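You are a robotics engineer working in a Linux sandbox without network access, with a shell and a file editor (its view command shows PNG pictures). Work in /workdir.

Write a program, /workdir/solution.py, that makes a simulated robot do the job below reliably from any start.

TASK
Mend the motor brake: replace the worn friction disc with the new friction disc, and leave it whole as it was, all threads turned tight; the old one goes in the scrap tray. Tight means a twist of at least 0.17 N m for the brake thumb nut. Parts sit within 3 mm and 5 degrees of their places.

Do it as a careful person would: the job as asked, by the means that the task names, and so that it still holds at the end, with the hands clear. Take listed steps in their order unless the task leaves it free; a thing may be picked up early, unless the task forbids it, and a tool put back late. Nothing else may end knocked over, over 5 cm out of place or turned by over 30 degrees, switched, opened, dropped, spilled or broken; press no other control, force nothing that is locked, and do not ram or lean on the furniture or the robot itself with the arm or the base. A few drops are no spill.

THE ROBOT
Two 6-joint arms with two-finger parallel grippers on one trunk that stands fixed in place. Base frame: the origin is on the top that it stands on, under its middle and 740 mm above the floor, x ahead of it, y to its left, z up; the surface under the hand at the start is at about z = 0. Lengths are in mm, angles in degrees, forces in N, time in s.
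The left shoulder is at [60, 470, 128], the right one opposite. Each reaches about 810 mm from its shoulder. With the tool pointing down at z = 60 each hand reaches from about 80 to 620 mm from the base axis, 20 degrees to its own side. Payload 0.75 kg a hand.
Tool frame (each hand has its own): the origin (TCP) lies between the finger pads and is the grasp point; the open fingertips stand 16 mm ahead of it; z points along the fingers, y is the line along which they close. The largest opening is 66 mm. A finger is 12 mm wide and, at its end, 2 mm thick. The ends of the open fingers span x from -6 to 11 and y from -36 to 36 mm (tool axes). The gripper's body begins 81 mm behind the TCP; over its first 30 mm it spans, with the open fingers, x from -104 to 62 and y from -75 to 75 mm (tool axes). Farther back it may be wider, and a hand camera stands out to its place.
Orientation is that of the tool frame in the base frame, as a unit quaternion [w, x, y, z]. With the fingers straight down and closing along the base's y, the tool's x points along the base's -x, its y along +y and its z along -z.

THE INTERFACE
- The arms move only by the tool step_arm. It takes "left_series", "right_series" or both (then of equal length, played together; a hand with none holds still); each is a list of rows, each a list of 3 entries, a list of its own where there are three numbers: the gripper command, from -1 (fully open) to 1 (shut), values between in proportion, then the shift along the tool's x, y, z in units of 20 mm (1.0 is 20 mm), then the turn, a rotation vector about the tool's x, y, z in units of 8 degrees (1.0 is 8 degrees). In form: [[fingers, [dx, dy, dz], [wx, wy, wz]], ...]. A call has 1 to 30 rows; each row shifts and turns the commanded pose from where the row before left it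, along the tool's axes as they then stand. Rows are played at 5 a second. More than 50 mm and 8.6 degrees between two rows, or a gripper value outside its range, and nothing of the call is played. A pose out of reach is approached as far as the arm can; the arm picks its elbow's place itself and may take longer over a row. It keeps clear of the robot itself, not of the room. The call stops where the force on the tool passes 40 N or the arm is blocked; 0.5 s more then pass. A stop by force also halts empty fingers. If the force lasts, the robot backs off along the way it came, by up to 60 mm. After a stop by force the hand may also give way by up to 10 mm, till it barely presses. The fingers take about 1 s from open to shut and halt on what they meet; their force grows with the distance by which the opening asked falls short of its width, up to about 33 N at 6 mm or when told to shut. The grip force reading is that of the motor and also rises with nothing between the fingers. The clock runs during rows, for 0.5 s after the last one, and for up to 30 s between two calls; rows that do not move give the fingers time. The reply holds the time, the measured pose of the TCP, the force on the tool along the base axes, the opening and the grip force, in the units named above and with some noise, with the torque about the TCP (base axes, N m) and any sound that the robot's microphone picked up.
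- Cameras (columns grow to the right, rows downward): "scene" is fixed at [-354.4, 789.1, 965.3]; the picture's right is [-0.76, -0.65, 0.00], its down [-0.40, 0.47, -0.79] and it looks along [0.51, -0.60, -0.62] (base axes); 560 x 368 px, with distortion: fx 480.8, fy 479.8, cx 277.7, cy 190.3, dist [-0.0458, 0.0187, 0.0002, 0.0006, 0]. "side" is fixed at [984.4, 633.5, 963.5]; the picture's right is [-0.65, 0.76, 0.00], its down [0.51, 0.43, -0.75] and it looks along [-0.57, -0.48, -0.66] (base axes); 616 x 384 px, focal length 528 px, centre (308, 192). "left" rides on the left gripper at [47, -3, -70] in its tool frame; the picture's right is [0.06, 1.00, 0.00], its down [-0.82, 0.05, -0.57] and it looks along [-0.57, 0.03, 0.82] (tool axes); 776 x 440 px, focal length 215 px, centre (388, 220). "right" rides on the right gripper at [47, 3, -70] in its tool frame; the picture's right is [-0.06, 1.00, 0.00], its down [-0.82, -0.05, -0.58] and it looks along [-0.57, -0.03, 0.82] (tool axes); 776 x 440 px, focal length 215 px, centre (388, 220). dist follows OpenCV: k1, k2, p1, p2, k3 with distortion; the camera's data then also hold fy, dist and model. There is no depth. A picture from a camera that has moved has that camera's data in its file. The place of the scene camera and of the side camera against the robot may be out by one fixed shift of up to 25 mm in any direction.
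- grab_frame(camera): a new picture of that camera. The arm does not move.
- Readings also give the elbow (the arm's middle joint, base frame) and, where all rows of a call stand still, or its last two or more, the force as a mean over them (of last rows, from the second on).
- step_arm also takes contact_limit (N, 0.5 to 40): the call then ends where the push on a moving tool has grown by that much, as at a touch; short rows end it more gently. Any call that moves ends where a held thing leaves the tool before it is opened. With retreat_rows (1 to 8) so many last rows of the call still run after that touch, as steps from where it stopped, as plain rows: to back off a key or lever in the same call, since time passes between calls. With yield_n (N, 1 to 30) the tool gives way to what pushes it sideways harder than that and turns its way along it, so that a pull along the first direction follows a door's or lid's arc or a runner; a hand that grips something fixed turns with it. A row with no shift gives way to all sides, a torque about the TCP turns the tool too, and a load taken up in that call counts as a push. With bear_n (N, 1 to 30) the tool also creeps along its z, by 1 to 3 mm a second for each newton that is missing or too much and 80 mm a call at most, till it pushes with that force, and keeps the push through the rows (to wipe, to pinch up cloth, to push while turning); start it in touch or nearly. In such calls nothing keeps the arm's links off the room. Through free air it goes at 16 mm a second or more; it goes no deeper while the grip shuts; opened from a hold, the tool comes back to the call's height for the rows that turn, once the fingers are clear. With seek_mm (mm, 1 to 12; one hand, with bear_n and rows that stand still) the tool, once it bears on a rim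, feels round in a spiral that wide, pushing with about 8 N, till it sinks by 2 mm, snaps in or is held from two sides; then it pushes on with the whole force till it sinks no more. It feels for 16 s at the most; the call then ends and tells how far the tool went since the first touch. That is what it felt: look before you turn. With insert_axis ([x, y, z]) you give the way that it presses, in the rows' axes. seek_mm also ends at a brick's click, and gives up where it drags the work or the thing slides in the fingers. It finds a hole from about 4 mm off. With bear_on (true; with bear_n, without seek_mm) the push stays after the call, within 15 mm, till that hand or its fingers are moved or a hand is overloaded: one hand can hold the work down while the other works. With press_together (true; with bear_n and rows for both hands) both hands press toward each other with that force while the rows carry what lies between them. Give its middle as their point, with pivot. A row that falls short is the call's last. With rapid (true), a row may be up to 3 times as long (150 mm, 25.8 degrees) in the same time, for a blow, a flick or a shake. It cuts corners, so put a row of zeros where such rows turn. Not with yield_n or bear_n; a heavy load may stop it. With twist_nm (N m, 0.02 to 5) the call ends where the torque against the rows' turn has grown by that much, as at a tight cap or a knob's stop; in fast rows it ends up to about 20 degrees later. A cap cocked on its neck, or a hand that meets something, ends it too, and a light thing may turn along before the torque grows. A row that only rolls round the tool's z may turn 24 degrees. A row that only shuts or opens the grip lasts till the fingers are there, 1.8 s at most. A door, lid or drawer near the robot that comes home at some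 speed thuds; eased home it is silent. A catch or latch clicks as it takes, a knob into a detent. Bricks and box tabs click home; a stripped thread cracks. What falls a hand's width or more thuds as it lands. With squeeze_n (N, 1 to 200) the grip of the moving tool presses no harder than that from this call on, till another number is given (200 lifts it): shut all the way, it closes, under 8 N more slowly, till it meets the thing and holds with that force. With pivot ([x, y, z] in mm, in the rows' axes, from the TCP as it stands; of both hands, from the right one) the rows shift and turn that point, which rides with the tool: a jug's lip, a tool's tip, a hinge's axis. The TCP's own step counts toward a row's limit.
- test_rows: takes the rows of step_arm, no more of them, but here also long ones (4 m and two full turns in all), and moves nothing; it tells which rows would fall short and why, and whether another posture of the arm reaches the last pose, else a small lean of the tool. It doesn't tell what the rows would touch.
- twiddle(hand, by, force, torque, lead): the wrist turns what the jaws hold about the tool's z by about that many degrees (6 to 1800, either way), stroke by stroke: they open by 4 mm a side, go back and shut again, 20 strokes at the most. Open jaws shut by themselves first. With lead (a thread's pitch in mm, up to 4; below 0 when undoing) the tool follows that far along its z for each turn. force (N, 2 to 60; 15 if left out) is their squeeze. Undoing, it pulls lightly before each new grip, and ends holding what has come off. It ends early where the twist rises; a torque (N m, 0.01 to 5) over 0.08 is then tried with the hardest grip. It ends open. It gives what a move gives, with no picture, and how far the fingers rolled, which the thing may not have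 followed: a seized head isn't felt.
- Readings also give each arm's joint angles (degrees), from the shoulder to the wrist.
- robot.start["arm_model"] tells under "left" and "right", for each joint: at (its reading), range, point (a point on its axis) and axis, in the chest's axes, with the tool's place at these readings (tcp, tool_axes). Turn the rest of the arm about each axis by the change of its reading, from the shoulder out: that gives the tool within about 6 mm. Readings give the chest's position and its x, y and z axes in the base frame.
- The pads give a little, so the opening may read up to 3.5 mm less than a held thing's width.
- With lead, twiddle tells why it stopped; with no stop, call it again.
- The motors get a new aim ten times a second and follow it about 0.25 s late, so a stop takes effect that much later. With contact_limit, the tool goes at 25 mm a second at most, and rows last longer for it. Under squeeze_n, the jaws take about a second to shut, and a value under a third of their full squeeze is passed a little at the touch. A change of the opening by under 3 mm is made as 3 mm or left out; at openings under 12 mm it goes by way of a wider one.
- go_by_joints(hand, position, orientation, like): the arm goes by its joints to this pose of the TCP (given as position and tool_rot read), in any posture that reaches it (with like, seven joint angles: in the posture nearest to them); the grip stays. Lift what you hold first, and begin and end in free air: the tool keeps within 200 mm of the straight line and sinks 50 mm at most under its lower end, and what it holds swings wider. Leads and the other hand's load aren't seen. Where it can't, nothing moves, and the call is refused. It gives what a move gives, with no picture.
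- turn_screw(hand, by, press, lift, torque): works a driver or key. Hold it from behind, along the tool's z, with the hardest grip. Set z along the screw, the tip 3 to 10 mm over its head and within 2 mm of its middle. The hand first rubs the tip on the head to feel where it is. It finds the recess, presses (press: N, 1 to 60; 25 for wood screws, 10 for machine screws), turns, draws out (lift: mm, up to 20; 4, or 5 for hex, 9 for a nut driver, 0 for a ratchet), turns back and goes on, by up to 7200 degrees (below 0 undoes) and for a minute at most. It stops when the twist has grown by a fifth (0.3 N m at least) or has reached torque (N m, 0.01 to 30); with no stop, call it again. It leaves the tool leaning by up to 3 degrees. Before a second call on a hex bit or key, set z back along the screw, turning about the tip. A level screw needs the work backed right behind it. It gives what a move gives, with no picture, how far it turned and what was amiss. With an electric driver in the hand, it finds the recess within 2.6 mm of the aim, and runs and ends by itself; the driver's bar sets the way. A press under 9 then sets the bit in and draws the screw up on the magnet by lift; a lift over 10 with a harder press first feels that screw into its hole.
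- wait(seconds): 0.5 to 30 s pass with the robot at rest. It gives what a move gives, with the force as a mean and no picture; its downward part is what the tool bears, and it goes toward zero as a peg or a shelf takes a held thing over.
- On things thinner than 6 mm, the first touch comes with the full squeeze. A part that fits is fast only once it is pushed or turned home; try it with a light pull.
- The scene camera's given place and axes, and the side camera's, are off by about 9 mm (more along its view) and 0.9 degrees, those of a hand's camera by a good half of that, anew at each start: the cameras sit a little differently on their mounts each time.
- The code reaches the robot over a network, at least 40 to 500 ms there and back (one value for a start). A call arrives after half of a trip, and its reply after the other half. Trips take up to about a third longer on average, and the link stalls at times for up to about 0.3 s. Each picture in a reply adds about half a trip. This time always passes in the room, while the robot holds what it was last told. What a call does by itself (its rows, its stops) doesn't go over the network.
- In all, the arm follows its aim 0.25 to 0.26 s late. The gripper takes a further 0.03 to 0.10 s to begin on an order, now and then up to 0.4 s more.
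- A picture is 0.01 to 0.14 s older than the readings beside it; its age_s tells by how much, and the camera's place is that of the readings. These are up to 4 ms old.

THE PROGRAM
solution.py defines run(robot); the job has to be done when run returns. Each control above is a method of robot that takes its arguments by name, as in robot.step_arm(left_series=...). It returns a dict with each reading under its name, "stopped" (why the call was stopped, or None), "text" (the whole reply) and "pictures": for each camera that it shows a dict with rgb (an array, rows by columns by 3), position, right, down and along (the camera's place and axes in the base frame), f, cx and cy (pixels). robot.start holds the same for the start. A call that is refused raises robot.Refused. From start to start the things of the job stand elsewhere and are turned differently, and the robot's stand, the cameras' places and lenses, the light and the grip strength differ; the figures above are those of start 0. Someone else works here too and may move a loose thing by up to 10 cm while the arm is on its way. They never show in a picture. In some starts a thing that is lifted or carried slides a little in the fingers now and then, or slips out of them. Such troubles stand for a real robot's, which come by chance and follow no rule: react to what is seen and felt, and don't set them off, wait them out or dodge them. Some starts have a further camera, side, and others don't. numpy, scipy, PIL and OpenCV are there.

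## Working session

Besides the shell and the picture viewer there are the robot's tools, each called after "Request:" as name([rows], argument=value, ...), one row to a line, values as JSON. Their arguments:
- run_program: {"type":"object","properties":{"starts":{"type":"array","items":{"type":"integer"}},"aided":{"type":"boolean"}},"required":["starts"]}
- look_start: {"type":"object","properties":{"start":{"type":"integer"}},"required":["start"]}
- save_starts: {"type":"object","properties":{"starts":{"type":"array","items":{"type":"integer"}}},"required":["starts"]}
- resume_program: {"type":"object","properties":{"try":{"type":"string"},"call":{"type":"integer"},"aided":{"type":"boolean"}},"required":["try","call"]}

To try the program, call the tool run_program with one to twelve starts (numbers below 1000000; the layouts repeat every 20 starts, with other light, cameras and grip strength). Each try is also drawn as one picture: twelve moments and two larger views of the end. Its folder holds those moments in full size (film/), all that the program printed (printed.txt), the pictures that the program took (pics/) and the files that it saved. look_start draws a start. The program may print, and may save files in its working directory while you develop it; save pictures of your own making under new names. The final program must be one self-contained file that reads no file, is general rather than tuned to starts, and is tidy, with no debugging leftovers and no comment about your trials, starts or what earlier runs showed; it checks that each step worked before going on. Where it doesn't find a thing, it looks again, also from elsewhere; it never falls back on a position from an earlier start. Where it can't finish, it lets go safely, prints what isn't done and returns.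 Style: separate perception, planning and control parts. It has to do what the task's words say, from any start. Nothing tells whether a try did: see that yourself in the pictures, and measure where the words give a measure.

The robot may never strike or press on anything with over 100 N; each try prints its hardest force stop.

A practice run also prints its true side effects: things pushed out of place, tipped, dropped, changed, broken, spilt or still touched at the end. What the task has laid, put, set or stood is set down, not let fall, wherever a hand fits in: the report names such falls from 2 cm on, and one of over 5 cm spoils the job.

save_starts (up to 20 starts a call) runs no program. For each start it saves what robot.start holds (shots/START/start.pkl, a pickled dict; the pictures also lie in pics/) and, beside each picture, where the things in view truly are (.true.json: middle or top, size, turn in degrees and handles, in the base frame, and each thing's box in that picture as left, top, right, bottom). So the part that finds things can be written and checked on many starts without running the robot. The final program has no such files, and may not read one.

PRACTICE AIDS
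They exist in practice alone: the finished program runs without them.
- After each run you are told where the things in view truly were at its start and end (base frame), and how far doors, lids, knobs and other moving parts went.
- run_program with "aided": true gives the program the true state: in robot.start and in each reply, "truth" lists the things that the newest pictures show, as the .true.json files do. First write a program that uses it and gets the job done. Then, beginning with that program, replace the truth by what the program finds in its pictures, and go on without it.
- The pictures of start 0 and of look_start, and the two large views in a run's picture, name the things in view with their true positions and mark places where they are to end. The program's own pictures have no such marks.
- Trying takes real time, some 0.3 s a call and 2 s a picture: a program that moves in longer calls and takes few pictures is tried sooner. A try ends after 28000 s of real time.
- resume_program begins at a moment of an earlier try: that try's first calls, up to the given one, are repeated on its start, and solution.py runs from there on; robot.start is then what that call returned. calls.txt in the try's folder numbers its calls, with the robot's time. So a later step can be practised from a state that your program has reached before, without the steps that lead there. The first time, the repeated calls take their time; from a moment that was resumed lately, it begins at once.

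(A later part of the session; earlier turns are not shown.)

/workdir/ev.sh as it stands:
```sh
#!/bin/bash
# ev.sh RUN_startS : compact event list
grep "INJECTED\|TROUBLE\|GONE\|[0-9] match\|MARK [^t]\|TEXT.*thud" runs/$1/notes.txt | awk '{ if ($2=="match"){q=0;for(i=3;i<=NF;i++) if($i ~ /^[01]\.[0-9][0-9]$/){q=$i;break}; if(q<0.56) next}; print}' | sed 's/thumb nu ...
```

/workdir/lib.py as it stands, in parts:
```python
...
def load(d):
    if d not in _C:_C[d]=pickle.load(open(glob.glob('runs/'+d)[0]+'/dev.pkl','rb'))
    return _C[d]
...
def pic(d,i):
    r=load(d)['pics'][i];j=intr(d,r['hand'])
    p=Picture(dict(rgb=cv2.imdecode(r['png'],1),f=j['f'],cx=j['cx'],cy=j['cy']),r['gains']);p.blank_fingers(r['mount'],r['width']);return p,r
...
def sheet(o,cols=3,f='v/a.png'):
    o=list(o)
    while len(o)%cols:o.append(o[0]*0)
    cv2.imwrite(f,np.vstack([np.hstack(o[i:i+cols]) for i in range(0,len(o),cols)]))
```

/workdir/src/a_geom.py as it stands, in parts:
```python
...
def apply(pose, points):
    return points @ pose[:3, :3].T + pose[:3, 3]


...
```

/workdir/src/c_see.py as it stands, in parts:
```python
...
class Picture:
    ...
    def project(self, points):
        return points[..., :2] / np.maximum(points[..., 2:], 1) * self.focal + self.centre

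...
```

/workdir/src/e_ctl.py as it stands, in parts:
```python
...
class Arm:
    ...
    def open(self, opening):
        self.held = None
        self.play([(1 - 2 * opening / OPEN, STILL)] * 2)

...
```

Request:
run_program(starts=[108,116,103,104,109,111,113,114,115,117,118,127], aided=true)

```text
start 108: the program ran to its end; ended at 1448 s after 751 calls; force stops 0; side effects: none; picture: runs/019_start108/film.png
truly, at the start (base frame, mm): new friction disc middle [294.0, 153.0, 17.0], turned -75.0 degrees; brake armature middle [295.0, -50.0, 71.0], turned -90.0 degrees; brake magnet middle [295.0, -50.0, 89.0], turned -90.0 degrees; brake thumb nut middle [295.0, -9.0, 109.0], turned -90.0 degrees; brake thumb nut middle [295.0, -91.0, 109.0], turned -90.0 degrees; white brake fan middle [295.0, -50.0, 138.0], turned -90.0 degrees; worn friction disc middle [295.0, -50.0, 63.0], turned -90.0 degrees; scrap top [295.0, -300.0, 5.0], turned -90.0 degrees; scrap tray middle [295.0, -300.0, 18.0], turned -90.0 degrees; brake leaflet middle [590.0, 70.0, 133.0], turned -74.0 degrees
truly, at the end (base frame, mm): new friction disc middle [295.0, -50.0, 63.0], turned -90.0 degrees; brake armature middle [295.0, -51.0, 71.0], turned -90.0 degrees; brake magnet middle [295.0, -50.0, 89.0], turned -90.0 degrees; brake thumb nut middle [295.0, -9.0, 109.0], turned -140.0 degrees; brake thumb nut middle [295.0, -91.0, 109.0], turned -125.0 degrees; white brake fan middle [295.0, -50.0, 138.0], turned -105.0 degrees; worn friction disc middle [296.0, -293.0, 10.0], turned -144.0 degrees; scrap top [295.0, -300.0, 5.0], turned -90.0 degrees; scrap tray middle [295.0, -300.0, 18.0], turned -90.0 degrees
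Trouble: the left thumb nut does not go on.

start 116: the program ran to its end; ended at 1505 s after 751 calls; force stops 0; side effects: none; picture: runs/019_start116/film.png
truly, at the start (base frame, mm): new friction disc middle [292.0, 308.0, 17.0], turned -74.0 degrees; brake armature middle [295.0, 100.0, 71.0], turned -90.0 degrees; brake magnet middle [295.0, 100.0, 89.0], turned -90.0 degrees; brake thumb nut middle [295.0, 141.0, 109.0], turned -90.0 degrees; brake thumb nut middle [295.0, 59.0, 109.0], turned -90.0 degrees; white brake fan middle [295.0, 100.0, 138.0], turned -90.0 degrees; scrap top [295.0, -150.0, 5.0], turned -90.0 degrees; brake leaflet middle [562.0, 161.0, 133.0], turned -99.0 degrees; hex nut middle [615.0, -503.0, 11.0], turned -80.0 degrees
truly, at the end (base frame, mm): new friction disc middle [295.0, 100.0, 63.0], turned -151.0 degrees; brake armature middle [295.0, 100.0, 71.0], turned -90.0 degrees; brake magnet middle [295.0, 100.0, 89.0], turned -90.0 degrees; brake thumb nut middle [295.0, 141.0, 109.0], turned -135.0 degrees; brake thumb nut middle [295.0, 59.0, 109.0], turned -131.0 degrees; white brake fan middle [295.0, 100.0, 138.0], turned -91.0 degrees; worn friction disc middle [299.0, -154.0, 10.0], turned -127.0 degrees; scrap top [296.0, -149.0, 5.0], turned -90.0 degrees; scrap tray middle [296.0, -149.0, 18.0], turned -90.0 degrees; brake leaflet middle [562.0, 161.0, 133.0], turned -99.0 degrees
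Trouble: the magnet has left the fingers.
Trouble: the right thumb nut has left the fingers.
Trouble: the right thumb nut lies another way than it seemed.
Trouble: the right thumb nut lies another way than it seemed.
Trouble: the right thumb nut lies another way than it seemed.

start 103: the program ran to its end; ended at 1288 s after 658 calls; force stops 0; side effects: none; picture: runs/019_start103/film.png
truly, at the start (base frame, mm): new friction disc middle [295.0, 200.0, 17.0], turned -76.0 degrees; brake armature middle [295.0, 0.0, 71.0], turned -90.0 degrees; brake magnet middle [295.0, 0.0, 89.0], turned -90.0 degrees; brake thumb nut middle [295.0, 41.0, 109.0], turned -90.0 degrees; brake thumb nut middle [295.0, -41.0, 109.0], turned -90.0 degrees; white brake fan middle [295.0, 0.0, 138.0], turned -90.0 degrees; worn friction disc middle [295.0, 0.0, 63.0], turned -90.0 degrees; scrap top [295.0, -250.0, 5.0], turned -90.0 degrees; scrap tray middle [295.0, -250.0, 18.0], turned -90.0 degrees; brake leaflet middle [629.0, 117.0, 133.0], turned -79.0 degrees
truly, at the end (base frame, mm): new friction disc middle [295.0, 0.0, 63.0], turned -90.0 degrees; brake armature middle [295.0, 0.0, 71.0], turned -90.0 degrees; brake magnet middle [295.0, 0.0, 89.0], turned -90.0 degrees; brake thumb nut middle [295.0, 41.0, 109.0], turned 173.0 degrees; brake thumb nut middle [295.0, -41.0, 109.0], turned -147.0 degrees; white brake fan middle [295.0, 0.0, 138.0], turned -92.0 degrees; worn friction disc middle [296.0, -247.0, 10.0], turned -137.0 degrees; scrap top [297.0, -252.0, 5.0], turned -90.0 degrees; scrap tray middle [297.0, -252.0, 18.0], turned -90.0 degrees

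start 104: the program ran to its end; ended at 1316 s after 658 calls; force stops 0; side effects: none; picture: runs/019_start104/film.png
truly, at the start (base frame, mm): new friction disc middle [297.0, 198.0, 17.0], turned -76.0 degrees; brake armature middle [295.0, 0.0, 71.0], turned -90.0 degrees; brake magnet middle [295.0, 0.0, 89.0], turned -90.0 degrees; brake thumb nut middle [295.0, 41.0, 109.0], turned -90.0 degrees; brake thumb nut middle [295.0, -41.0, 109.0], turned -90.0 degrees; white brake fan middle [295.0, 0.0, 138.0], turned -90.0 degrees; worn friction disc middle [295.0, 0.0, 63.0], turned -90.0 degrees; scrap top [295.0, -250.0, 5.0], turned -90.0 degrees; scrap tray middle [295.0, -250.0, 18.0], turned -90.0 degrees; brake leaflet middle [542.0, 255.0, 133.0], turned -89.0 degrees
truly, at the end (base frame, mm): new friction disc middle [295.0, 0.0, 63.0], turned -90.0 degrees; brake armature middle [295.0, 0.0, 71.0], turned -90.0 degrees; brake magnet middle [295.0, 0.0, 89.0], turned -90.0 degrees; brake thumb nut middle [295.0, 41.0, 109.0], turned -138.0 degrees; brake thumb nut middle [295.0, -41.0, 109.0], turned -146.0 degrees; white brake fan middle [295.0, 0.0, 138.0], turned -88.0 degrees; worn friction disc middle [295.0, -245.0, 10.0], turned -137.0 degrees; scrap top [296.0, -252.0, 5.0], turned -90.0 degrees; scrap tray middle [296.0, -252.0, 18.0], turned -90.0 degrees; brake leaflet middle [542.0, 255.0, 133.0], turned -89.0 degrees

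start 109: the program ran to its end; ended at 1450 s after 638 calls; force stops 0; side effects: none; picture: runs/019_start109/film.png
truly, at the start (base frame, mm): new friction disc middle [292.0, 203.0, 17.0], turned -74.0 degrees; brake armature middle [295.0, 0.0, 71.0], turned -90.0 degrees; brake magnet middle [295.0, 0.0, 89.0], turned -90.0 degrees; brake thumb nut middle [295.0, 41.0, 109.0], turned -90.0 degrees; brake thumb nut middle [295.0, -41.0, 109.0], turned -90.0 degrees; white brake fan middle [295.0, 0.0, 138.0], turned -90.0 degrees; worn friction disc middle [295.0, 0.0, 63.0], turned -90.0 degrees; scrap top [295.0, -250.0, 5.0], turned -90.0 degrees; scrap tray middle [295.0, -250.0, 18.0], turned -90.0 degrees; brake leaflet middle [601.0, 167.0, 133.0], turned -73.0 degrees
truly, at the end (base frame, mm): new friction disc middle [295.0, 0.0, 63.0], turned -90.0 degrees; brake armature middle [295.0, 1.0, 71.0], turned -90.0 degrees; brake magnet middle [295.0, 1.0, 89.0], turned -90.0 degrees; brake thumb nut middle [295.0, 41.0, 109.0], turned -141.0 degrees; brake thumb nut middle [295.0, -41.0, 109.0], turned 179.0 degrees; white brake fan middle [295.0, 0.0, 138.0], turned -93.0 degrees; worn friction disc middle [303.0, -253.0, 10.0], turned -139.0 degrees; scrap top [298.0, -251.0, 5.0], turned -90.0 degrees; scrap tray middle [298.0, -251.0, 18.0], turned -90.0 degrees

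start 111: the program ran to its end; ended at 1136 s after 611 calls; force stops 1, the hardest at 44 N; side effects: none; picture: runs/019_start111/film.png
truly, at the start (base frame, mm): new friction disc middle [296.0, 194.0, 17.0], turned -84.0 degrees; brake armature middle [295.0, 0.0, 71.0], turned -90.0 degrees; brake magnet middle [295.0, 0.0, 89.0], turned -90.0 degrees; brake thumb nut middle [295.0, 41.0, 109.0], turned -90.0 degrees; brake thumb nut middle [295.0, -41.0, 109.0], turned -90.0 degrees; white brake fan middle [295.0, 0.0, 138.0], turned -90.0 degrees; scrap top [295.0, -250.0, 5.0], turned -90.0 degrees; scrap tray middle [295.0, -250.0, 18.0], turned -90.0 degrees; brake leaflet middle [530.0, 95.0, 133.0], turned -101.0 degrees
truly, at the end (base frame, mm): new friction disc middle [295.0, 0.0, 63.0], turned -150.0 degrees; brake armature middle [295.0, 0.0, 71.0], turned -90.0 degrees; brake magnet middle [294.0, 0.0, 89.0], turned -90.0 degrees; brake thumb nut middle [237.0, 88.0, 10.0], turned -124.0 degrees; brake thumb nut middle [295.0, -41.0, 109.0], turned -137.0 degrees; white brake fan middle [186.0, 296.0, 16.0], turned -54.0 degrees; worn friction disc middle [294.0, -245.0, 10.0], turned -130.0 degrees; scrap top [298.0, -252.0, 5.0], turned -90.0 degrees; scrap tray middle [298.0, -252.0, 18.0], turned -90.0 degrees; brake leaflet middle [530.0, 95.0, 133.0], turned -101.0 degrees
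Trouble: the left thumb nut has left the fingers.
Trouble: the left thumb nut lies another way than it seemed.
Trouble: the left thumb nut lies another way than it seemed.
Trouble: the left thumb nut lies another way than it seemed.
Trouble: the left thumb nut lies another way than it seemed.
Trouble: the left thumb nut lies another way than it seemed.
Trouble: the left thumb nut lies another way than it seemed.
Trouble: the left thumb nut lies another way than it seemed.
Not done: fit the left thumb nut; fit the fan.

start 113: the program ran to its end; ended at 1461 s after 691 calls; force stops 0; side effects: none; picture: runs/019_start113/film.png
truly, at the start (base frame, mm): new friction disc middle [295.0, 200.0, 17.0], turned -76.0 degrees; brake armature middle [295.0, 0.0, 71.0], turned -90.0 degrees; brake magnet middle [295.0, 0.0, 89.0], turned -90.0 degrees; brake thumb nut middle [295.0, 41.0, 109.0], turned -90.0 degrees; brake thumb nut middle [295.0, -41.0, 109.0], turned -90.0 degrees; white brake fan middle [295.0, 0.0, 138.0], turned -90.0 degrees; worn friction disc middle [295.0, 0.0, 63.0], turned -90.0 degrees; scrap top [295.0, -250.0, 5.0], turned -90.0 degrees; scrap tray middle [295.0, -250.0, 18.0], turned -90.0 degrees; brake leaflet middle [574.0, 75.0, 133.0], turned -85.0 degrees
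truly, at the end (base frame, mm): new friction disc middle [295.0, 0.0, 63.0], turned -90.0 degrees; brake armature middle [295.0, 0.0, 71.0], turned -91.0 degrees; brake magnet middle [296.0, 0.0, 89.0], turned -90.0 degrees; brake thumb nut middle [295.0, 41.0, 109.0], turned 168.0 degrees; brake thumb nut middle [295.0, -41.0, 109.0], turned -126.0 degrees; white brake fan middle [295.0, 0.0, 138.0], turned -87.0 degrees; worn friction disc middle [302.0, -251.0, 10.0], turned -138.0 degrees; scrap top [293.0, -247.0, 5.0], turned -90.0 degrees; scrap tray middle [293.0, -247.0, 18.0], turned -90.0 degrees

start 114: the program ran to its end; ended at 1329 s after 696 calls; force stops 0; side effects: none; picture: runs/019_start114/film.png
truly, at the start (base frame, mm): new friction disc middle [295.0, 150.0, 17.0], turned -76.0 degrees; brake armature middle [295.0, -50.0, 71.0], turned -90.0 degrees; brake magnet middle [295.0, -50.0, 89.0], turned -90.0 degrees; brake thumb nut middle [295.0, -9.0, 109.0], turned -90.0 degrees; brake thumb nut middle [295.0, -91.0, 109.0], turned -90.0 degrees; white brake fan middle [295.0, -50.0, 138.0], turned -90.0 degrees; worn friction disc middle [295.0, -50.0, 63.0], turned -90.0 degrees; scrap top [295.0, -300.0, 5.0], turned -90.0 degrees; scrap tray middle [295.0, -300.0, 18.0], turned -90.0 degrees; brake leaflet middle [582.0, -5.0, 133.0], turned -94.0 degrees
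truly, at the end (base frame, mm): new friction disc middle [295.0, -50.0, 63.0], turned -90.0 degrees; brake armature middle [295.0, -50.0, 71.0], turned -90.0 degrees; brake magnet middle [296.0, -50.0, 89.0], turned -90.0 degrees; brake thumb nut middle [295.0, -9.0, 109.0], turned 168.0 degrees; brake thumb nut middle [295.0, -91.0, 109.0], turned -146.0 degrees; white brake fan middle [295.0, -50.0, 138.0], turned -90.0 degrees; worn friction disc middle [292.0, -294.0, 10.0], turned -150.0 degrees; scrap top [293.0, -298.0, 5.0], turned -91.0 degrees; scrap tray middle [293.0, -298.0, 18.0], turned -91.0 degrees
Trouble: the armature has left the fingers.
Trouble: the armature has left the fingers.

start 115: the program ran to its end; ended at 1276 s after 659 calls; force stops 0; side effects: none; picture: runs/019_start115/film.png
truly, at the start (base frame, mm): new friction disc middle [295.0, 200.0, 17.0], turned -76.0 degrees; brake armature middle [295.0, 0.0, 71.0], turned -90.0 degrees; brake magnet middle [295.0, 0.0, 89.0], turned -90.0 degrees; brake thumb nut middle [295.0, 41.0, 109.0], turned -90.0 degrees; brake thumb nut middle [295.0, -41.0, 109.0], turned -90.0 degrees; white brake fan middle [295.0, 0.0, 138.0], turned -90.0 degrees; worn friction disc middle [295.0, 0.0, 63.0], turned -90.0 degrees; scrap top [295.0, -250.0, 5.0], turned -90.0 degrees; scrap tray middle [295.0, -250.0, 18.0], turned -90.0 degrees; brake leaflet middle [519.0, 193.0, 133.0], turned -89.0 degrees
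truly, at the end (base frame, mm): new friction disc middle [295.0, 0.0, 63.0], turned -90.0 degrees; brake armature middle [295.0, 0.0, 71.0], turned -90.0 degrees; brake magnet middle [295.0, -1.0, 89.0], turned -90.0 degrees; brake thumb nut middle [295.0, 41.0, 109.0], turned 159.0 degrees; brake thumb nut middle [295.0, -41.0, 109.0], turned -145.0 degrees; white brake fan middle [295.0, 0.0, 138.0], turned -91.0 degrees; worn friction disc middle [303.0, -252.0, 10.0], turned -138.0 degrees; scrap top [297.0, -249.0, 5.0], turned -90.0 degrees; scrap tray middle [297.0, -249.0, 18.0], turned -90.0 degrees; brake leaflet middle [519.0, 193.0, 133.0], turned -89.0 degrees

start 117: the program ran to its end; ended at 1427 s after 666 calls; force stops 0; side effects: none; picture: runs/019_start117/film.png
truly, at the start (base frame, mm): new friction disc middle [254.0, 256.0, 17.0], turned -76.0 degrees; brake armature middle [245.0, 50.0, 71.0], turned -90.0 degrees; brake magnet middle [245.0, 50.0, 89.0], turned -90.0 degrees; brake thumb nut middle [245.0, 91.0, 109.0], turned -90.0 degrees; brake thumb nut middle [245.0, 9.0, 109.0], turned -90.0 degrees; white brake fan middle [245.0, 50.0, 138.0], turned -90.0 degrees; worn friction disc middle [245.0, 50.0, 63.0], turned -90.0 degrees; scrap top [245.0, -200.0, 5.0], turned -90.0 degrees; brake leaflet middle [501.0, 87.0, 133.0], turned -80.0 degrees; scrap tray middle [245.0, -200.0, 18.0], turned -90.0 degrees
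truly, at the end (base frame, mm): new friction disc middle [245.0, 50.0, 63.0], turned -90.0 degrees; brake armature middle [245.0, 50.0, 71.0], turned -90.0 degrees; brake magnet middle [246.0, 49.0, 89.0], turned -90.0 degrees; brake thumb nut middle [245.0, 91.0, 109.0], turned -132.0 degrees; brake thumb nut middle [245.0, 9.0, 109.0], turned -143.0 degrees; white brake fan middle [245.0, 50.0, 138.0], turned -90.0 degrees; worn friction disc middle [252.0, -200.0, 10.0], turned -126.0 degrees; scrap top [247.0, -198.0, 5.0], turned -90.0 degrees; scrap tray middle [247.0, -198.0, 18.0], turned -90.0 degrees; brake leaflet middle [498.0, 53.0, 133.0], turned -78.0 degrees
Trouble: the left thumb nut is not where it was.

start 118: the program ran to its end; ended at 1347 s after 700 calls; force stops 0; side effects: none; picture: runs/019_start118/film.png
truly, at the start (base frame, mm): new friction disc middle [239.0, 249.0, 17.0], turned -70.0 degrees; brake armature middle [245.0, 50.0, 71.0], turned -90.0 degrees; brake magnet middle [245.0, 50.0, 89.0], turned -90.0 degrees; brake thumb nut middle [245.0, 91.0, 109.0], turned -90.0 degrees; brake thumb nut middle [245.0, 9.0, 109.0], turned -90.0 degrees; white brake fan middle [245.0, 50.0, 138.0], turned -90.0 degrees; worn friction disc middle [245.0, 50.0, 63.0], turned -90.0 degrees; scrap top [245.0, -200.0, 5.0], turned -90.0 degrees; scrap tray middle [245.0, -200.0, 18.0], turned -90.0 degrees; brake leaflet middle [503.0, 318.0, 133.0], turned -105.0 degrees
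truly, at the end (base frame, mm): new friction disc middle [245.0, 50.0, 63.0], turned -90.0 degrees; brake armature middle [245.0, 50.0, 71.0], turned -90.0 degrees; brake magnet middle [245.0, 50.0, 89.0], turned -90.0 degrees; brake thumb nut middle [245.0, 91.0, 109.0], turned 168.0 degrees; brake thumb nut middle [245.0, 9.0, 109.0], turned -123.0 degrees; white brake fan middle [245.0, 50.0, 138.0], turned -90.0 degrees; worn friction disc middle [253.0, -199.0, 10.0], turned -125.0 degrees; scrap top [247.0, -198.0, 5.0], turned -90.0 degrees; scrap tray middle [247.0, -198.0, 18.0], turned -90.0 degrees; brake leaflet middle [503.0, 318.0, 133.0], turned -105.0 degrees
Trouble: the armature has left the fingers.
Trouble: the armature is not where it was.

start 127: the program ran to its end; ended at 1506 s after 706 calls; force stops 0; side effects: none; picture: runs/019_start127/film.png
truly, at the start (base frame, mm): new friction disc middle [202.0, 303.0, 17.0], turned -76.0 degrees; brake armature middle [195.0, 100.0, 71.0], turned -90.0 degrees; brake magnet middle [195.0, 100.0, 89.0], turned -90.0 degrees; brake thumb nut middle [195.0, 141.0, 109.0], turned -90.0 degrees; brake thumb nut middle [195.0, 59.0, 109.0], turned -90.0 degrees; white brake fan middle [195.0, 100.0, 138.0], turned -90.0 degrees; worn friction disc middle [195.0, 100.0, 63.0], turned -90.0 degrees; scrap top [195.0, -150.0, 5.0], turned -90.0 degrees; brake leaflet middle [428.0, 245.0, 133.0], turned -106.0 degrees; hex nut middle [515.0, -503.0, 11.0], turned -80.0 degrees; slot nut middle [515.0, -378.0, 15.0], turned -80.0 degrees; slot nut middle [535.0, -424.0, 15.0], turned -53.0 degrees; hex nut middle [535.0, -549.0, 11.0], turned -53.0 degrees; parts bin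 middle [565.0, -525.0, 40.0], turned -90.0 degrees; parts bin middle [565.0, -400.0, 40.0], turned -90.0 degrees; hex nut middle [575.0, -513.0, 11.0], turned -68.0 degrees
truly, at the end (base frame, mm): new friction disc middle [195.0, 100.0, 63.0], turned -90.0 degrees; brake armature middle [195.0, 99.0, 71.0], turned -90.0 degrees; brake magnet middle [195.0, 100.0, 89.0], turned -90.0 degrees; brake thumb nut middle [195.0, 141.0, 109.0], turned -136.0 degrees; brake thumb nut middle [195.0, 59.0, 109.0], turned -131.0 degrees; white brake fan middle [195.0, 100.0, 138.0], turned -75.0 degrees; worn friction disc middle [200.0, -147.0, 10.0], turned -112.0 degrees; scrap top [195.0, -149.0, 5.0], turned -90.0 degrees; brake leaflet middle [428.0, 245.0, 133.0], turned -106.0 degrees; scrap tray middle [195.0, -149.0, 18.0], turned -90.0 degrees; slot nut middle [515.0, -378.0, 15.0], turned -80.0 degrees; slot nut middle [535.0, -424.0, 15.0], turned -53.0 degrees
```

```bash
cd /workdir; for s in 111 116 117 114 118; do echo == $s; ./ev.sh 019_start$s | grep -B2 -A5 TROUBLE | cut -c1-110| head -42; done; grep STOPPED runs/019_*/notes.txt | cut -c1-130
```

```text
== 111
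513|982 match left nut 0.95 0 [170.93 130.1 0.98 0. 0. 17.99]
515|985 match left nut 0.97 0 [171.12 130.18 1.56 0. 0. 17.98]
522|998 TROUBLE the left nut has left the fingers
533|1012 match left nut 0.76 0 [241.18 94.03 3.17 0. 0. 0. ]
535|1017 match left nut 0.76 0 [243.03 91.02 0.41 0. 0. -2.98]
537|1020 match left nut 0.60 -90 [241.97 88.32 -1.41 -0. -0. -93.73]
537|1020 TROUBLE the left nut lies another way than it seemed
548|1037 match left nut 0.63 90 [242.42 91. 2.77 0. 0. -18.89]
548|1037 TROUBLE the left nut lies another way than it seemed
559|1054 match left nut 0.66 0 [241.91 89.46 2.01 0. 0. -18.89]
559|1054 TROUBLE the left nut lies another way than it seemed
568|1067 match left nut 0.74 0 [243.04 91.45 -0.44 0. 0. -22.95]
570|1070 match left nut 0.60 -90 [241.11 88.21 -2.63 -0. -0. -97.24]
570|1070 TROUBLE the left nut lies another way than it seemed
581|1088 match left nut 0.63 90 [243.24 90.84 0.35 0. 0. -22.7 ]
581|1088 TROUBLE the left nut lies another way than it seemed
592|1106 match left nut 0.68 0 [242.84 90.94 4.63 0. 0. -22.7 ]
592|1106 TROUBLE the left nut lies another way than it seemed
601|1119 match left nut 0.68 0 [243.08 92.33 2.26 0. 0. -25.79]
603|1122 match left nut 0.59 -90 [241.03 88.99 0.64 0. 0. -85.54]
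603|1122 TROUBLE the left nut lies another way than it seemed
610|1132 MARK recover
611|1136 MARK stand_clear
== 116
209|452 match right nut 1.00 0 [159.5 219.11 1.77 0. 0. 22. ]
209|452 MARK set_aside right nut
220|475 TROUBLE the magnet has left the fingers
253|530 match magnet 0.96 0 [410.3 388.7 0.26 0. 0. 136.89]
253|530 MARK set_aside magnet
275|570 match armature 0.81 0 [ 75.81 252.35 -2.48 0. 0. 3.83]
275|570 MARK set_aside armature
297|614 match worn disc 0.74 0 [ 295.39 -157.45 3.24 0. 0. -36.45]
--
398|788 match right nut 0.97 0 [158.92 220.32 1.97 0. 0. 22. ]
400|791 match right nut 1.00 0 [159.05 220.29 0.91 0. 0. 22. ]
405|801 TROUBLE the right nut has left the fingers
414|816 match right nut 1.00 0 [184.63 251.26 0.42 0. 0. -2.96]
416|821 match right nut 0.95 0 [183.2 249.98 -0.38 0. 0. -2.96]
418|824 match right nut 0.84 180 [183.55 249.44 -0.29 0. 0. -2.92]
418|824 TROUBLE the right nut lies another way than it seemed
429|844 match right nut 0.95 0 [183.74 249.55 -1.94 0. 0. -2.91]
429|844 TROUBLE the right nut lies another way than it seemed
438|856 match right nut 0.84 180 [183.61 249.42 0.95 0. 0. -2.85]
438|856 TROUBLE the right nut lies another way than it seemed
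449|874 match right nut 0.93 180 [183.47 250.09 1.6 0. 0. -2.89]
451|877 match right nut 0.91 180 [183.56 248.92 -1.32 0. 0. -2.85]
484|946 match right nut 0.97 0 [144.56 207.48 -3.26 0. 0. -75.16]
486|952 match right nut 1.00 0 [145.37 208.24 -0.89 0. 0. -75.16]
488|954 match right nut 0.92 0 [144.9 208.5 0.85 0. 0. -75.16]
== 117
507|1084 MARK refit right nut
509|1089 match left nut 0.95 0 [223.02 339.27 1.99 0. 0. 51.49]
511|1092 TROUBLE the left nut is not where it was
520|1108 match left nut 0.89 0 [172.58 351.22 0.84 0. 0. -0.06]
522|1112 match left nut 0.97 0 [171.29 352.18 -0.55 0. 0. -0.06]
524|1115 match left nut 0.92 0 [170.31 352.67 0.29 0. 0. -0.06]
636|1368 MARK refit left nut
638|1373 match fan 0.86 0 [316.84 390.1 0.14 0. 0. 73.12]
== 114
243|488 match magnet 0.98 0 [ 275.58 -459.43 -0.39 0. 0. -87.34]
243|488 MARK set_aside magnet
257|512 TROUBLE the armature has left the fingers
289|563 match armature 0.88 0 [ 478.19 -451.98 -0.05 0. 0. -87.39]
289|563 MARK set_aside armature
310|599 match worn disc 0.89 0 [ 297.8 -288.3 5.04 0. 0. -58.11]
310|599 MARK scrap worn disc
313|608 match new disc 0.87 0 [293.99 154.74 11.74 0. 0. 12.33]
--
343|656 match armature 0.85 0 [ 478.05 -452.16 -0.01 0. 0. -87.42]
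345|658 match armature 0.83 0 [ 478.41 -451.94 0.3 0. 0. -87.43]
354|673 TROUBLE the armature has left the fingers
363|687 match armature 1.00 0 [ 479.51 -450.97 1.02 0. 0. 89.85]
363|687 match armature 0.57 0 [ 482.46 -176.06 2.93 0. 0. 58.75]
365|693 match armature 0.85 0 [ 478.21 -450.13 -0.31 0. 0. 90.07]
367|695 match armature 0.80 0 [ 478.37 -449.83 0.34 0. 0. 90.18]
398|742 MARK refit armature
== 118
238|482 MARK set_aside magnet
259|518 TEXT heard: thud
259|518 TROUBLE the armature has left the fingers
298|581 match armature 0.85 0 [ 395.16 -106.83 1.42 0. 0. -43.12]
298|581 MARK set_aside armature
320|618 match worn disc 0.81 0 [ 253.09 -201.17 3.48 0. 0. -35.56]
320|618 MARK scrap worn disc
323|626 match new disc 0.92 0 [243.49 247.04 12.63 0. 0. 19.25]
--
351|668 MARK refit new disc
354|677 match armature 0.80 0 [ 394.98 -106.69 -0.28 0. 0. -43.14]
356|680 TROUBLE the armature is not where it was
366|693 match armature 0.94 0 [ 377.54 -164.16 2.71 0. 0. 138.97]
368|701 match armature 0.74 0 [ 382.19 -166.74 -1.15 0. 0. 138.71]
370|704 match armature 0.88 0 [ 382.48 -167.56 1.21 0. 0. 138.61]
394|741 MARK refit armature
397|752 match magnet 1.00 0 [ 75.79 214.39 -1.27 0. 0. 3.35]
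runs/019_start111/notes.txt:260|522 STOPPED stopped in row 4 (left hand): the force on the tool passed its limit at 44 N (the read
runs/019_start111/notes.txt:522|998 STOPPED stopped in row 10 (left hand): the held thing left the tool; the commanded pose is now
runs/019_start114/notes.txt:257|512 STOPPED stopped in row 13 (right hand): the held thing left the tool; the commanded pose is no
runs/019_start114/notes.txt:354|673 STOPPED stopped in row 5 (right hand): the held thing left the tool; the commanded pose is now
runs/019_start116/notes.txt:220|475 STOPPED stopped in row 9 (left hand): the held thing left the tool; the commanded pose is now 
runs/019_start116/notes.txt:405|801 STOPPED stopped in row 7 (left hand): the held thing left the tool; the commanded pose is now 
runs/019_start118/notes.txt:259|518 STOPPED stopped in row 17 (right hand): the held thing left the tool; the commanded pose is no
```

```bash
cd /workdir && python3 - <<'E'
from lib import *
o=[]
for d,cs in (('019_start111',(533,535,537,548,570)),('019_start116',(414,416,418,449,451))):
  for i,r in enumerate(load(d)['pics']):
    if r['call'] in cs:
        t=min((t for t in r['truth'] if 'thumb' in t['name']),key=lambda t:norm(np.array(t['centre'][:2])-((237,88) if '111' in d else (184,250))))
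        print(d,i,r['call'],r['tool'][2,3].round(),t['centre'],t['yaw'],t['tilt'])
        p,_=pic(d,i);u=p.project(apply(inv(r['tool']@r['mount']),np.array([t['centre']])+(*(r['brake'][:2,3]-((295,0) if '111' in d else (295,100))),0)))[0].astype(int)
        im=np.clip(255*(np.clip(p.image,0,255)/255)**.75,0,255).astype(np.uint8)[...,::-1]
        im=cv2.copyMakeBorder(im,50,50,50,50,0)[u[1]:u[1]+100,u[0]:u[0]+100];o.append(cv2.resize(im,None,fx=3,fy=3,interpolation=cv2.INTER_CUBIC)[::-1,::-1])
sheet(o,5)
E
for c in 416 418 449 451; do awk -F'|' -v c=$c '$1==c' runs/019_start116/notes.txt | grep "  match" | cut -c1-52 | sort -k7 -r | awk '!s[$6]++'; done; awk -F'|' '$1>=254 && $1<=262' runs/019_start111/notes.txt | grep -v "  match" | cut -c1-140
```

```text
019_start111 64 533 300.0 [237.0, 88.0, 10.0] -124.0 44
019_start111 65 535 116.0 [237.0, 88.0, 10.0] -124.0 44
019_start111 66 537 43.0 [237.0, 88.0, 10.0] -124.0 44
019_start111 68 548 126.0 [237.0, 88.0, 10.0] -124.0 44
019_start111 72 570 41.0 [237.0, 88.0, 10.0] -124.0 44
019_start116 60 414 300.0 [188.0, 252.0, 7.0] 27.0 180
019_start116 61 416 112.0 [188.0, 252.0, 7.0] 27.0 180
019_start116 62 418 42.0 [188.0, 252.0, 7.0] 27.0 180
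019_start116 67 449 112.0 [188.0, 252.0, 7.0] 27.0 180
019_start116 68 451 43.0 [188.0, 252.0, 7.0] 27.0 180
416|821   match right thumb nut 0 0.95 0.95 [-1.44 -
416|821   match right thumb nut 180 0.92 0.92 [-0.97
416|821   match right thumb nut -90 0.61 0.61 [ -3.8
416|821   match right thumb nut 90 0.52 0.00 [ 0.12 
418|824   match right thumb nut 180 0.84 0.84 [ 0.35
418|824   match right thumb nut 0 0.61 0.61 [-0.09 -
418|824   match right thumb nut 90 0.53 0.53 [ -0.26
418|824   match right thumb nut -90 0.52 0.52 [-4.18
449|874   match right thumb nut 180 0.93 0.93 [-0.14
449|874   match right thumb nut 0 0.89 0.89 [-0.27  
449|874   match right thumb nut -90 0.78 0.78 [ -2.4
449|874   match right thumb nut 90 0.52 0.52 [  8.06
451|877   match right thumb nut 180 0.91 0.91 [ 0.09
451|877   match right thumb nut 0 0.68 0.68 [-0.49  
451|877   match right thumb nut -90 0.54 0.54 [-0.36
451|877   match right thumb nut 90 0.52 0.52 [-1.73 
254|510 lifted -1.90 [ 0.9 -0.6 -6.8]
255|510 pic 28 left [301.79   1.11 172.37]
255|510 held armature 0.84 [-0.16  0.12 -0.78  0.01  0.12 -0.02]
255|510 look left 0.95 [ 0.13 -0.43 -0.03 -0.12 -0.05 -0.04] off [-0.28  0.12 -0.79  0.15  0.03 -2.65] [300.52   0.84   0.46]
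259|521 put [ 1.06 -0.24  1.76 -0.12 -0.2  -0.17] [-5.7 -0.9 33.8]
260|522 STOPPED stopped in row 4 (left hand): the force on the tool passed its limit at 44 N (the readings are from after the stop); the com
260|522 put [ 1.08 -0.25  1.85 -0.12 -0.23 -0.17] [-3.6  0.4  9.6]
```

View /workdir/v/a.png

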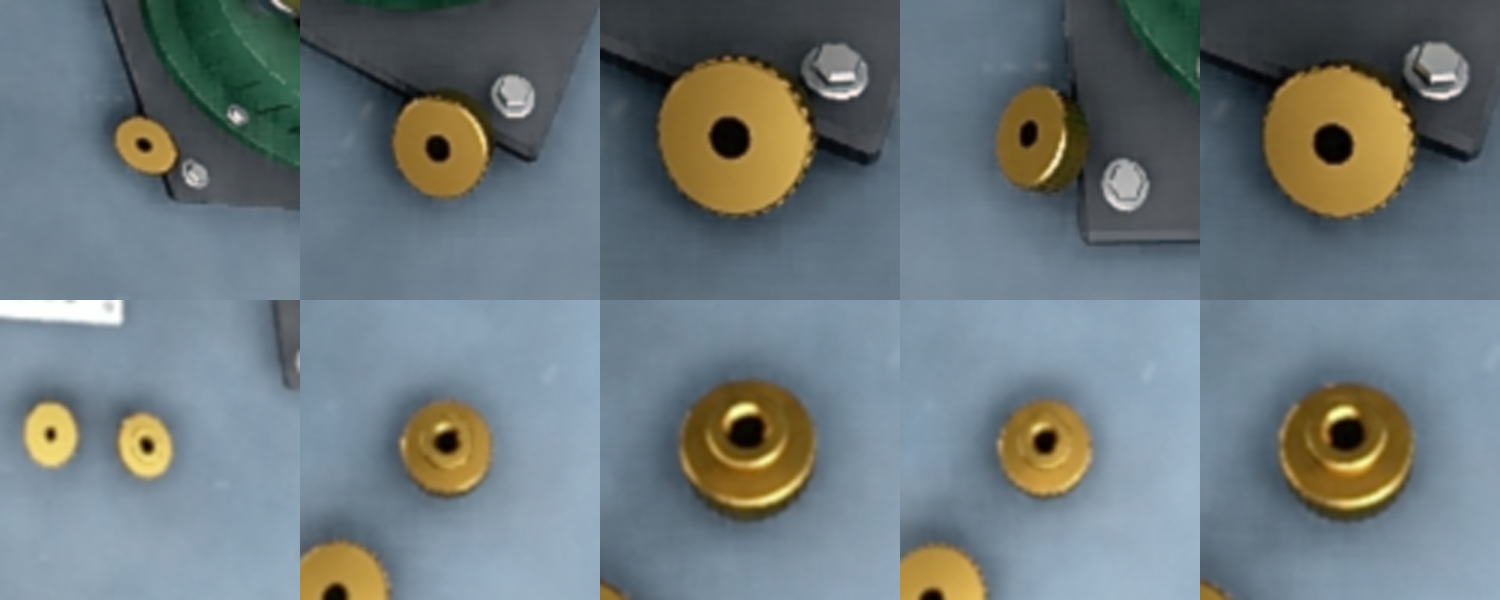

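```bash
cd /workdir && cat > st.py <<'E'
import glob,re,sys,numpy as np
np.set_printoptions(precision=1,suppress=True,linewidth=200)
V=lambda l,k=0:np.array(re.findall(r'\[(.*?)\]',l)[k].split(),float)
for d in sorted(glob.glob(f'runs/{sys.argv[1]}_*')):
    part=None;line='';put=[];last=None
    for l in open(d+'/notes.txt'):
        w=l.split()
        if len(w)<2:continue
        if w[1]=='held':part=w[2]+(w[3][0] if w[3][0].isalpha() else '')
        if w[1]=='put':put.append(('' if last=='put' else '| ')+'%.0f:%.0f'%(V(l)[2],V(l,1)[2]))
        last=w[1]
        if w[1]=='press':v=V(l);line+=' %s(%.1f,%.1f|%.0f)'%('~' if float(w[2]) else '',v[0],v[1],v[2]-float(w[3]))
        if w[1]=='align':line+='a' if line.endswith('a') else ' a'
        if w[1]=='seated':
            if sys.argv[2] in part or sys.argv[2]=='nut' and part[-2:] in('tt',):print(d[-3:],part,line,'S',V(l)[:3])
            line=''
    if sys.argv[2]=='put':print(d[-3:],*put)
E
python3 st.py 019 put; python3 st.py 019 nut; python3 - <<'E'
from lib import *
last=None
for i,r in enumerate(load('019_start117')['pics']):
    t=[t for t in r.get('truth') or [] if 'leaflet' in t['name']]
    if t and (t[0]['centre'],t[0]['yaw'])!=last:last=(t[0]['centre'],t[0]['yaw']);print(i,r['call'],r['hand'],r['tool'][:3,3],r['held'],last)
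    if t:li=i
E
```

```text
103 | 2:0 -1:4 -1:3 -1:6 | -1:1 -2:8 | 1:3 0:7 0:10 | 7:-2 5:-4 3:-3 -1:-3 -1:-4 | -0:1 -2:17 -3:29 | 0:2 -0:19
104 | -1:6 -2:28 | 1:4 1:12 | 1:1 -2:8 -2:8 -1:10 | 1:-3 1:11 | -0:16 -0:35 | 0:2 0:12
108 | 0:1 -2:0 -3:2 -3:7 | 1:-0 1:16 | 2:1 1:3 1:10 | 7:-4 4:-3 4:-4 3:-2 | 1:-2 -2:4 -2:16 | 2:2 -1:4 -1:11
109 | -1:8 -1:29 | 0:2 0:10 | 1:3 0:10 | 6:-2 4:-3 3:-2 | 2:14 2:20 | 1:4 2:8
111 | 1:26 1:30 | 1:4 1:7 1:8 | 1:2 0:9 | 2:12 2:2 2:2 | 2:34 | 2:10 | 1:14
113 | 0:-0 -2:1 -3:8 -3:6 | 2:12 2:10 | 0:7 0:11 | 4:-1 1:2 -1:3 -3:12 -4:20 | -1:2 -3:12 -3:32 | -2:1 -2:12
114 | 1:2 1:6 1:5 | 0:4 0:13 | 0:4 0:11 | 2:0 1:25 | 1:1 1:6 1:5 | 1:8 1:16
115 | 1:22 0:30 | 1:4 1:6 1:12 | 1:3 0:15 | 2:-3 1:14 | 2:4 2:31 | 1:8 1:10
116 | -0:10 -0:18 | 0:25 -0:21 | 0:19 0:14 | 6:3 6:4 | -0:3 -0:18 | 2:5 2:7 2:4 | -1:0 -1:16 | 4:17 4:17 | 0:14 0:25
117 | 0:5 -0:20 | 1:21 1:25 | 3:0 1:7 1:14 | 4:-5 3:-3 2:-2 1:-3 | -0:13 -1:37 | 2:7 2:8
118 | 0:13 0:20 | 1:10 1:18 | 1:6 1:15 | 0:-3 -0:10 | 4:2 4:2 4:2 | 4:9 4:7
127 | 2:2 1:18 | 1:4 1:19 | 0:12 -0:26 | 8:-3 7:-4 | 5:6 2:6 -1:22 -1:19 | 2:0 2:6 2:8
103 rightt  aa (0.5,-0.1|1) (0.3,-0.6|-2) S [ 0.3 -0.6  6.8]
103 leftt  aa (-0.7,0.1|1) (-0.6,0.1|0) ~(0.5,-0.4|-5) S [ 0.5 -0.4  4.4]
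104 rightt  aa (0.1,-0.9|-2) S [ 0.2 -0.9  7.1]
104 leftt  a (1.1,0.5|-2) S [1.1 0.5 7.4]
108 rightt  aaaaa (0.3,-1.0|-2) S [ 0.2 -1.   6.3]
108 leftt  aaaaaaa (1.2,3.0|4) (1.7,4.5|4) aaaaaaa (1.0,3.5|4) aaaaaaa (0.7,2.3|4) (0.8,2.5|4) ~(1.9,6.6|2) aaaaaaa (0.6,1.8|2) (0.7,2.0|2) ~(1.8,3.8|2) aaaaa (-0.0,-0.1|1) (-0.1,1.4|-4) S [-0.3  1.5  4.5]
109 rightt  a (0.3,0.2|-0) (0.1,0.6|-2) S [0.1 0.6 6.5]
109 leftt  aaa (0.8,0.1|4) (0.7,0.5|3) ~(-0.2,0.7|-2) S [-0.2  0.8  7.4]
111 rightt  aa (-0.1,0.1|-3) S [-0.1 -0.   6. ]
113 rightt  aaaa (0.0,0.9|3) (0.1,1.0|3) ~(0.2,1.6|3) ~(0.8,2.4|3) aaa (-0.6,0.1|-1) S [-1.1 -0.1  6.1]
113 leftt  aaaa (-0.2,0.1|-2) S [-0.3  0.1  7.5]
114 rightt  a (-0.2,0.2|3) (-0.2,0.2|3) ~(-0.5,-0.3|-2) S [-0.5 -0.4  7.4]
114 leftt  aa (-0.1,0.2|-2) S [-0.1  0.2  6.9]
115 rightt  aaa (-0.2,-0.2|-3) S [-0.2 -0.1  6.3]
115 leftt  aaaaaa (-0.2,0.6|4) (-0.3,0.7|3) ~(-0.9,1.0|-1) S [-0.9  1.   7.7]
116 rightt  aa (-0.2,-0.2|0) (0.2,-0.8|-0) (0.7,-1.1|-4) S [ 0.7 -1.1  4.2]
116 leftt  a (0.1,0.4|2) (0.2,0.6|-1) S [0.2 0.7 7.6]
117 rightt  aaaa (-0.2,-0.1|3) (-0.1,0.1|-1) S [-0.1  0.1  7.7]
117 leftt  aaaaaa (-0.5,0.6|1) (-0.6,0.9|-2) S [-0.6  0.9  7.4]
118 rightt  aaa (0.1,0.2|2) (0.3,0.2|-2) S [0.4 0.1 7.1]
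118 leftt  aaa (0.4,-0.7|3) (0.8,-0.5|3) ~(0.6,0.0|-2) S [0.6 0.1 7.5]
127 rightt  aaaa (-0.3,-0.9|3) (-0.1,-0.8|2) ~(0.7,-0.4|-2) S [ 0.7 -0.4  6.7]
127 leftt  aaaaa (0.1,-0.0|1) (0.3,0.2|-2) S [0.4 0.3 7.4]
0 5 left [227.71 319.7  298.32] None ([501.0, 87.0, 133.0], -80.0)
24 242 left [483.05 402.97  77.72] None ([503.0, 88.0, 133.0], -81.0)
47 357 left [482.03 403.26 101.92] None ([505.0, 94.0, 133.0], -82.0)
49 367 left [243.12  45.93 184.7 ] magnet ([498.0, 53.0, 133.0], -78.0)
```

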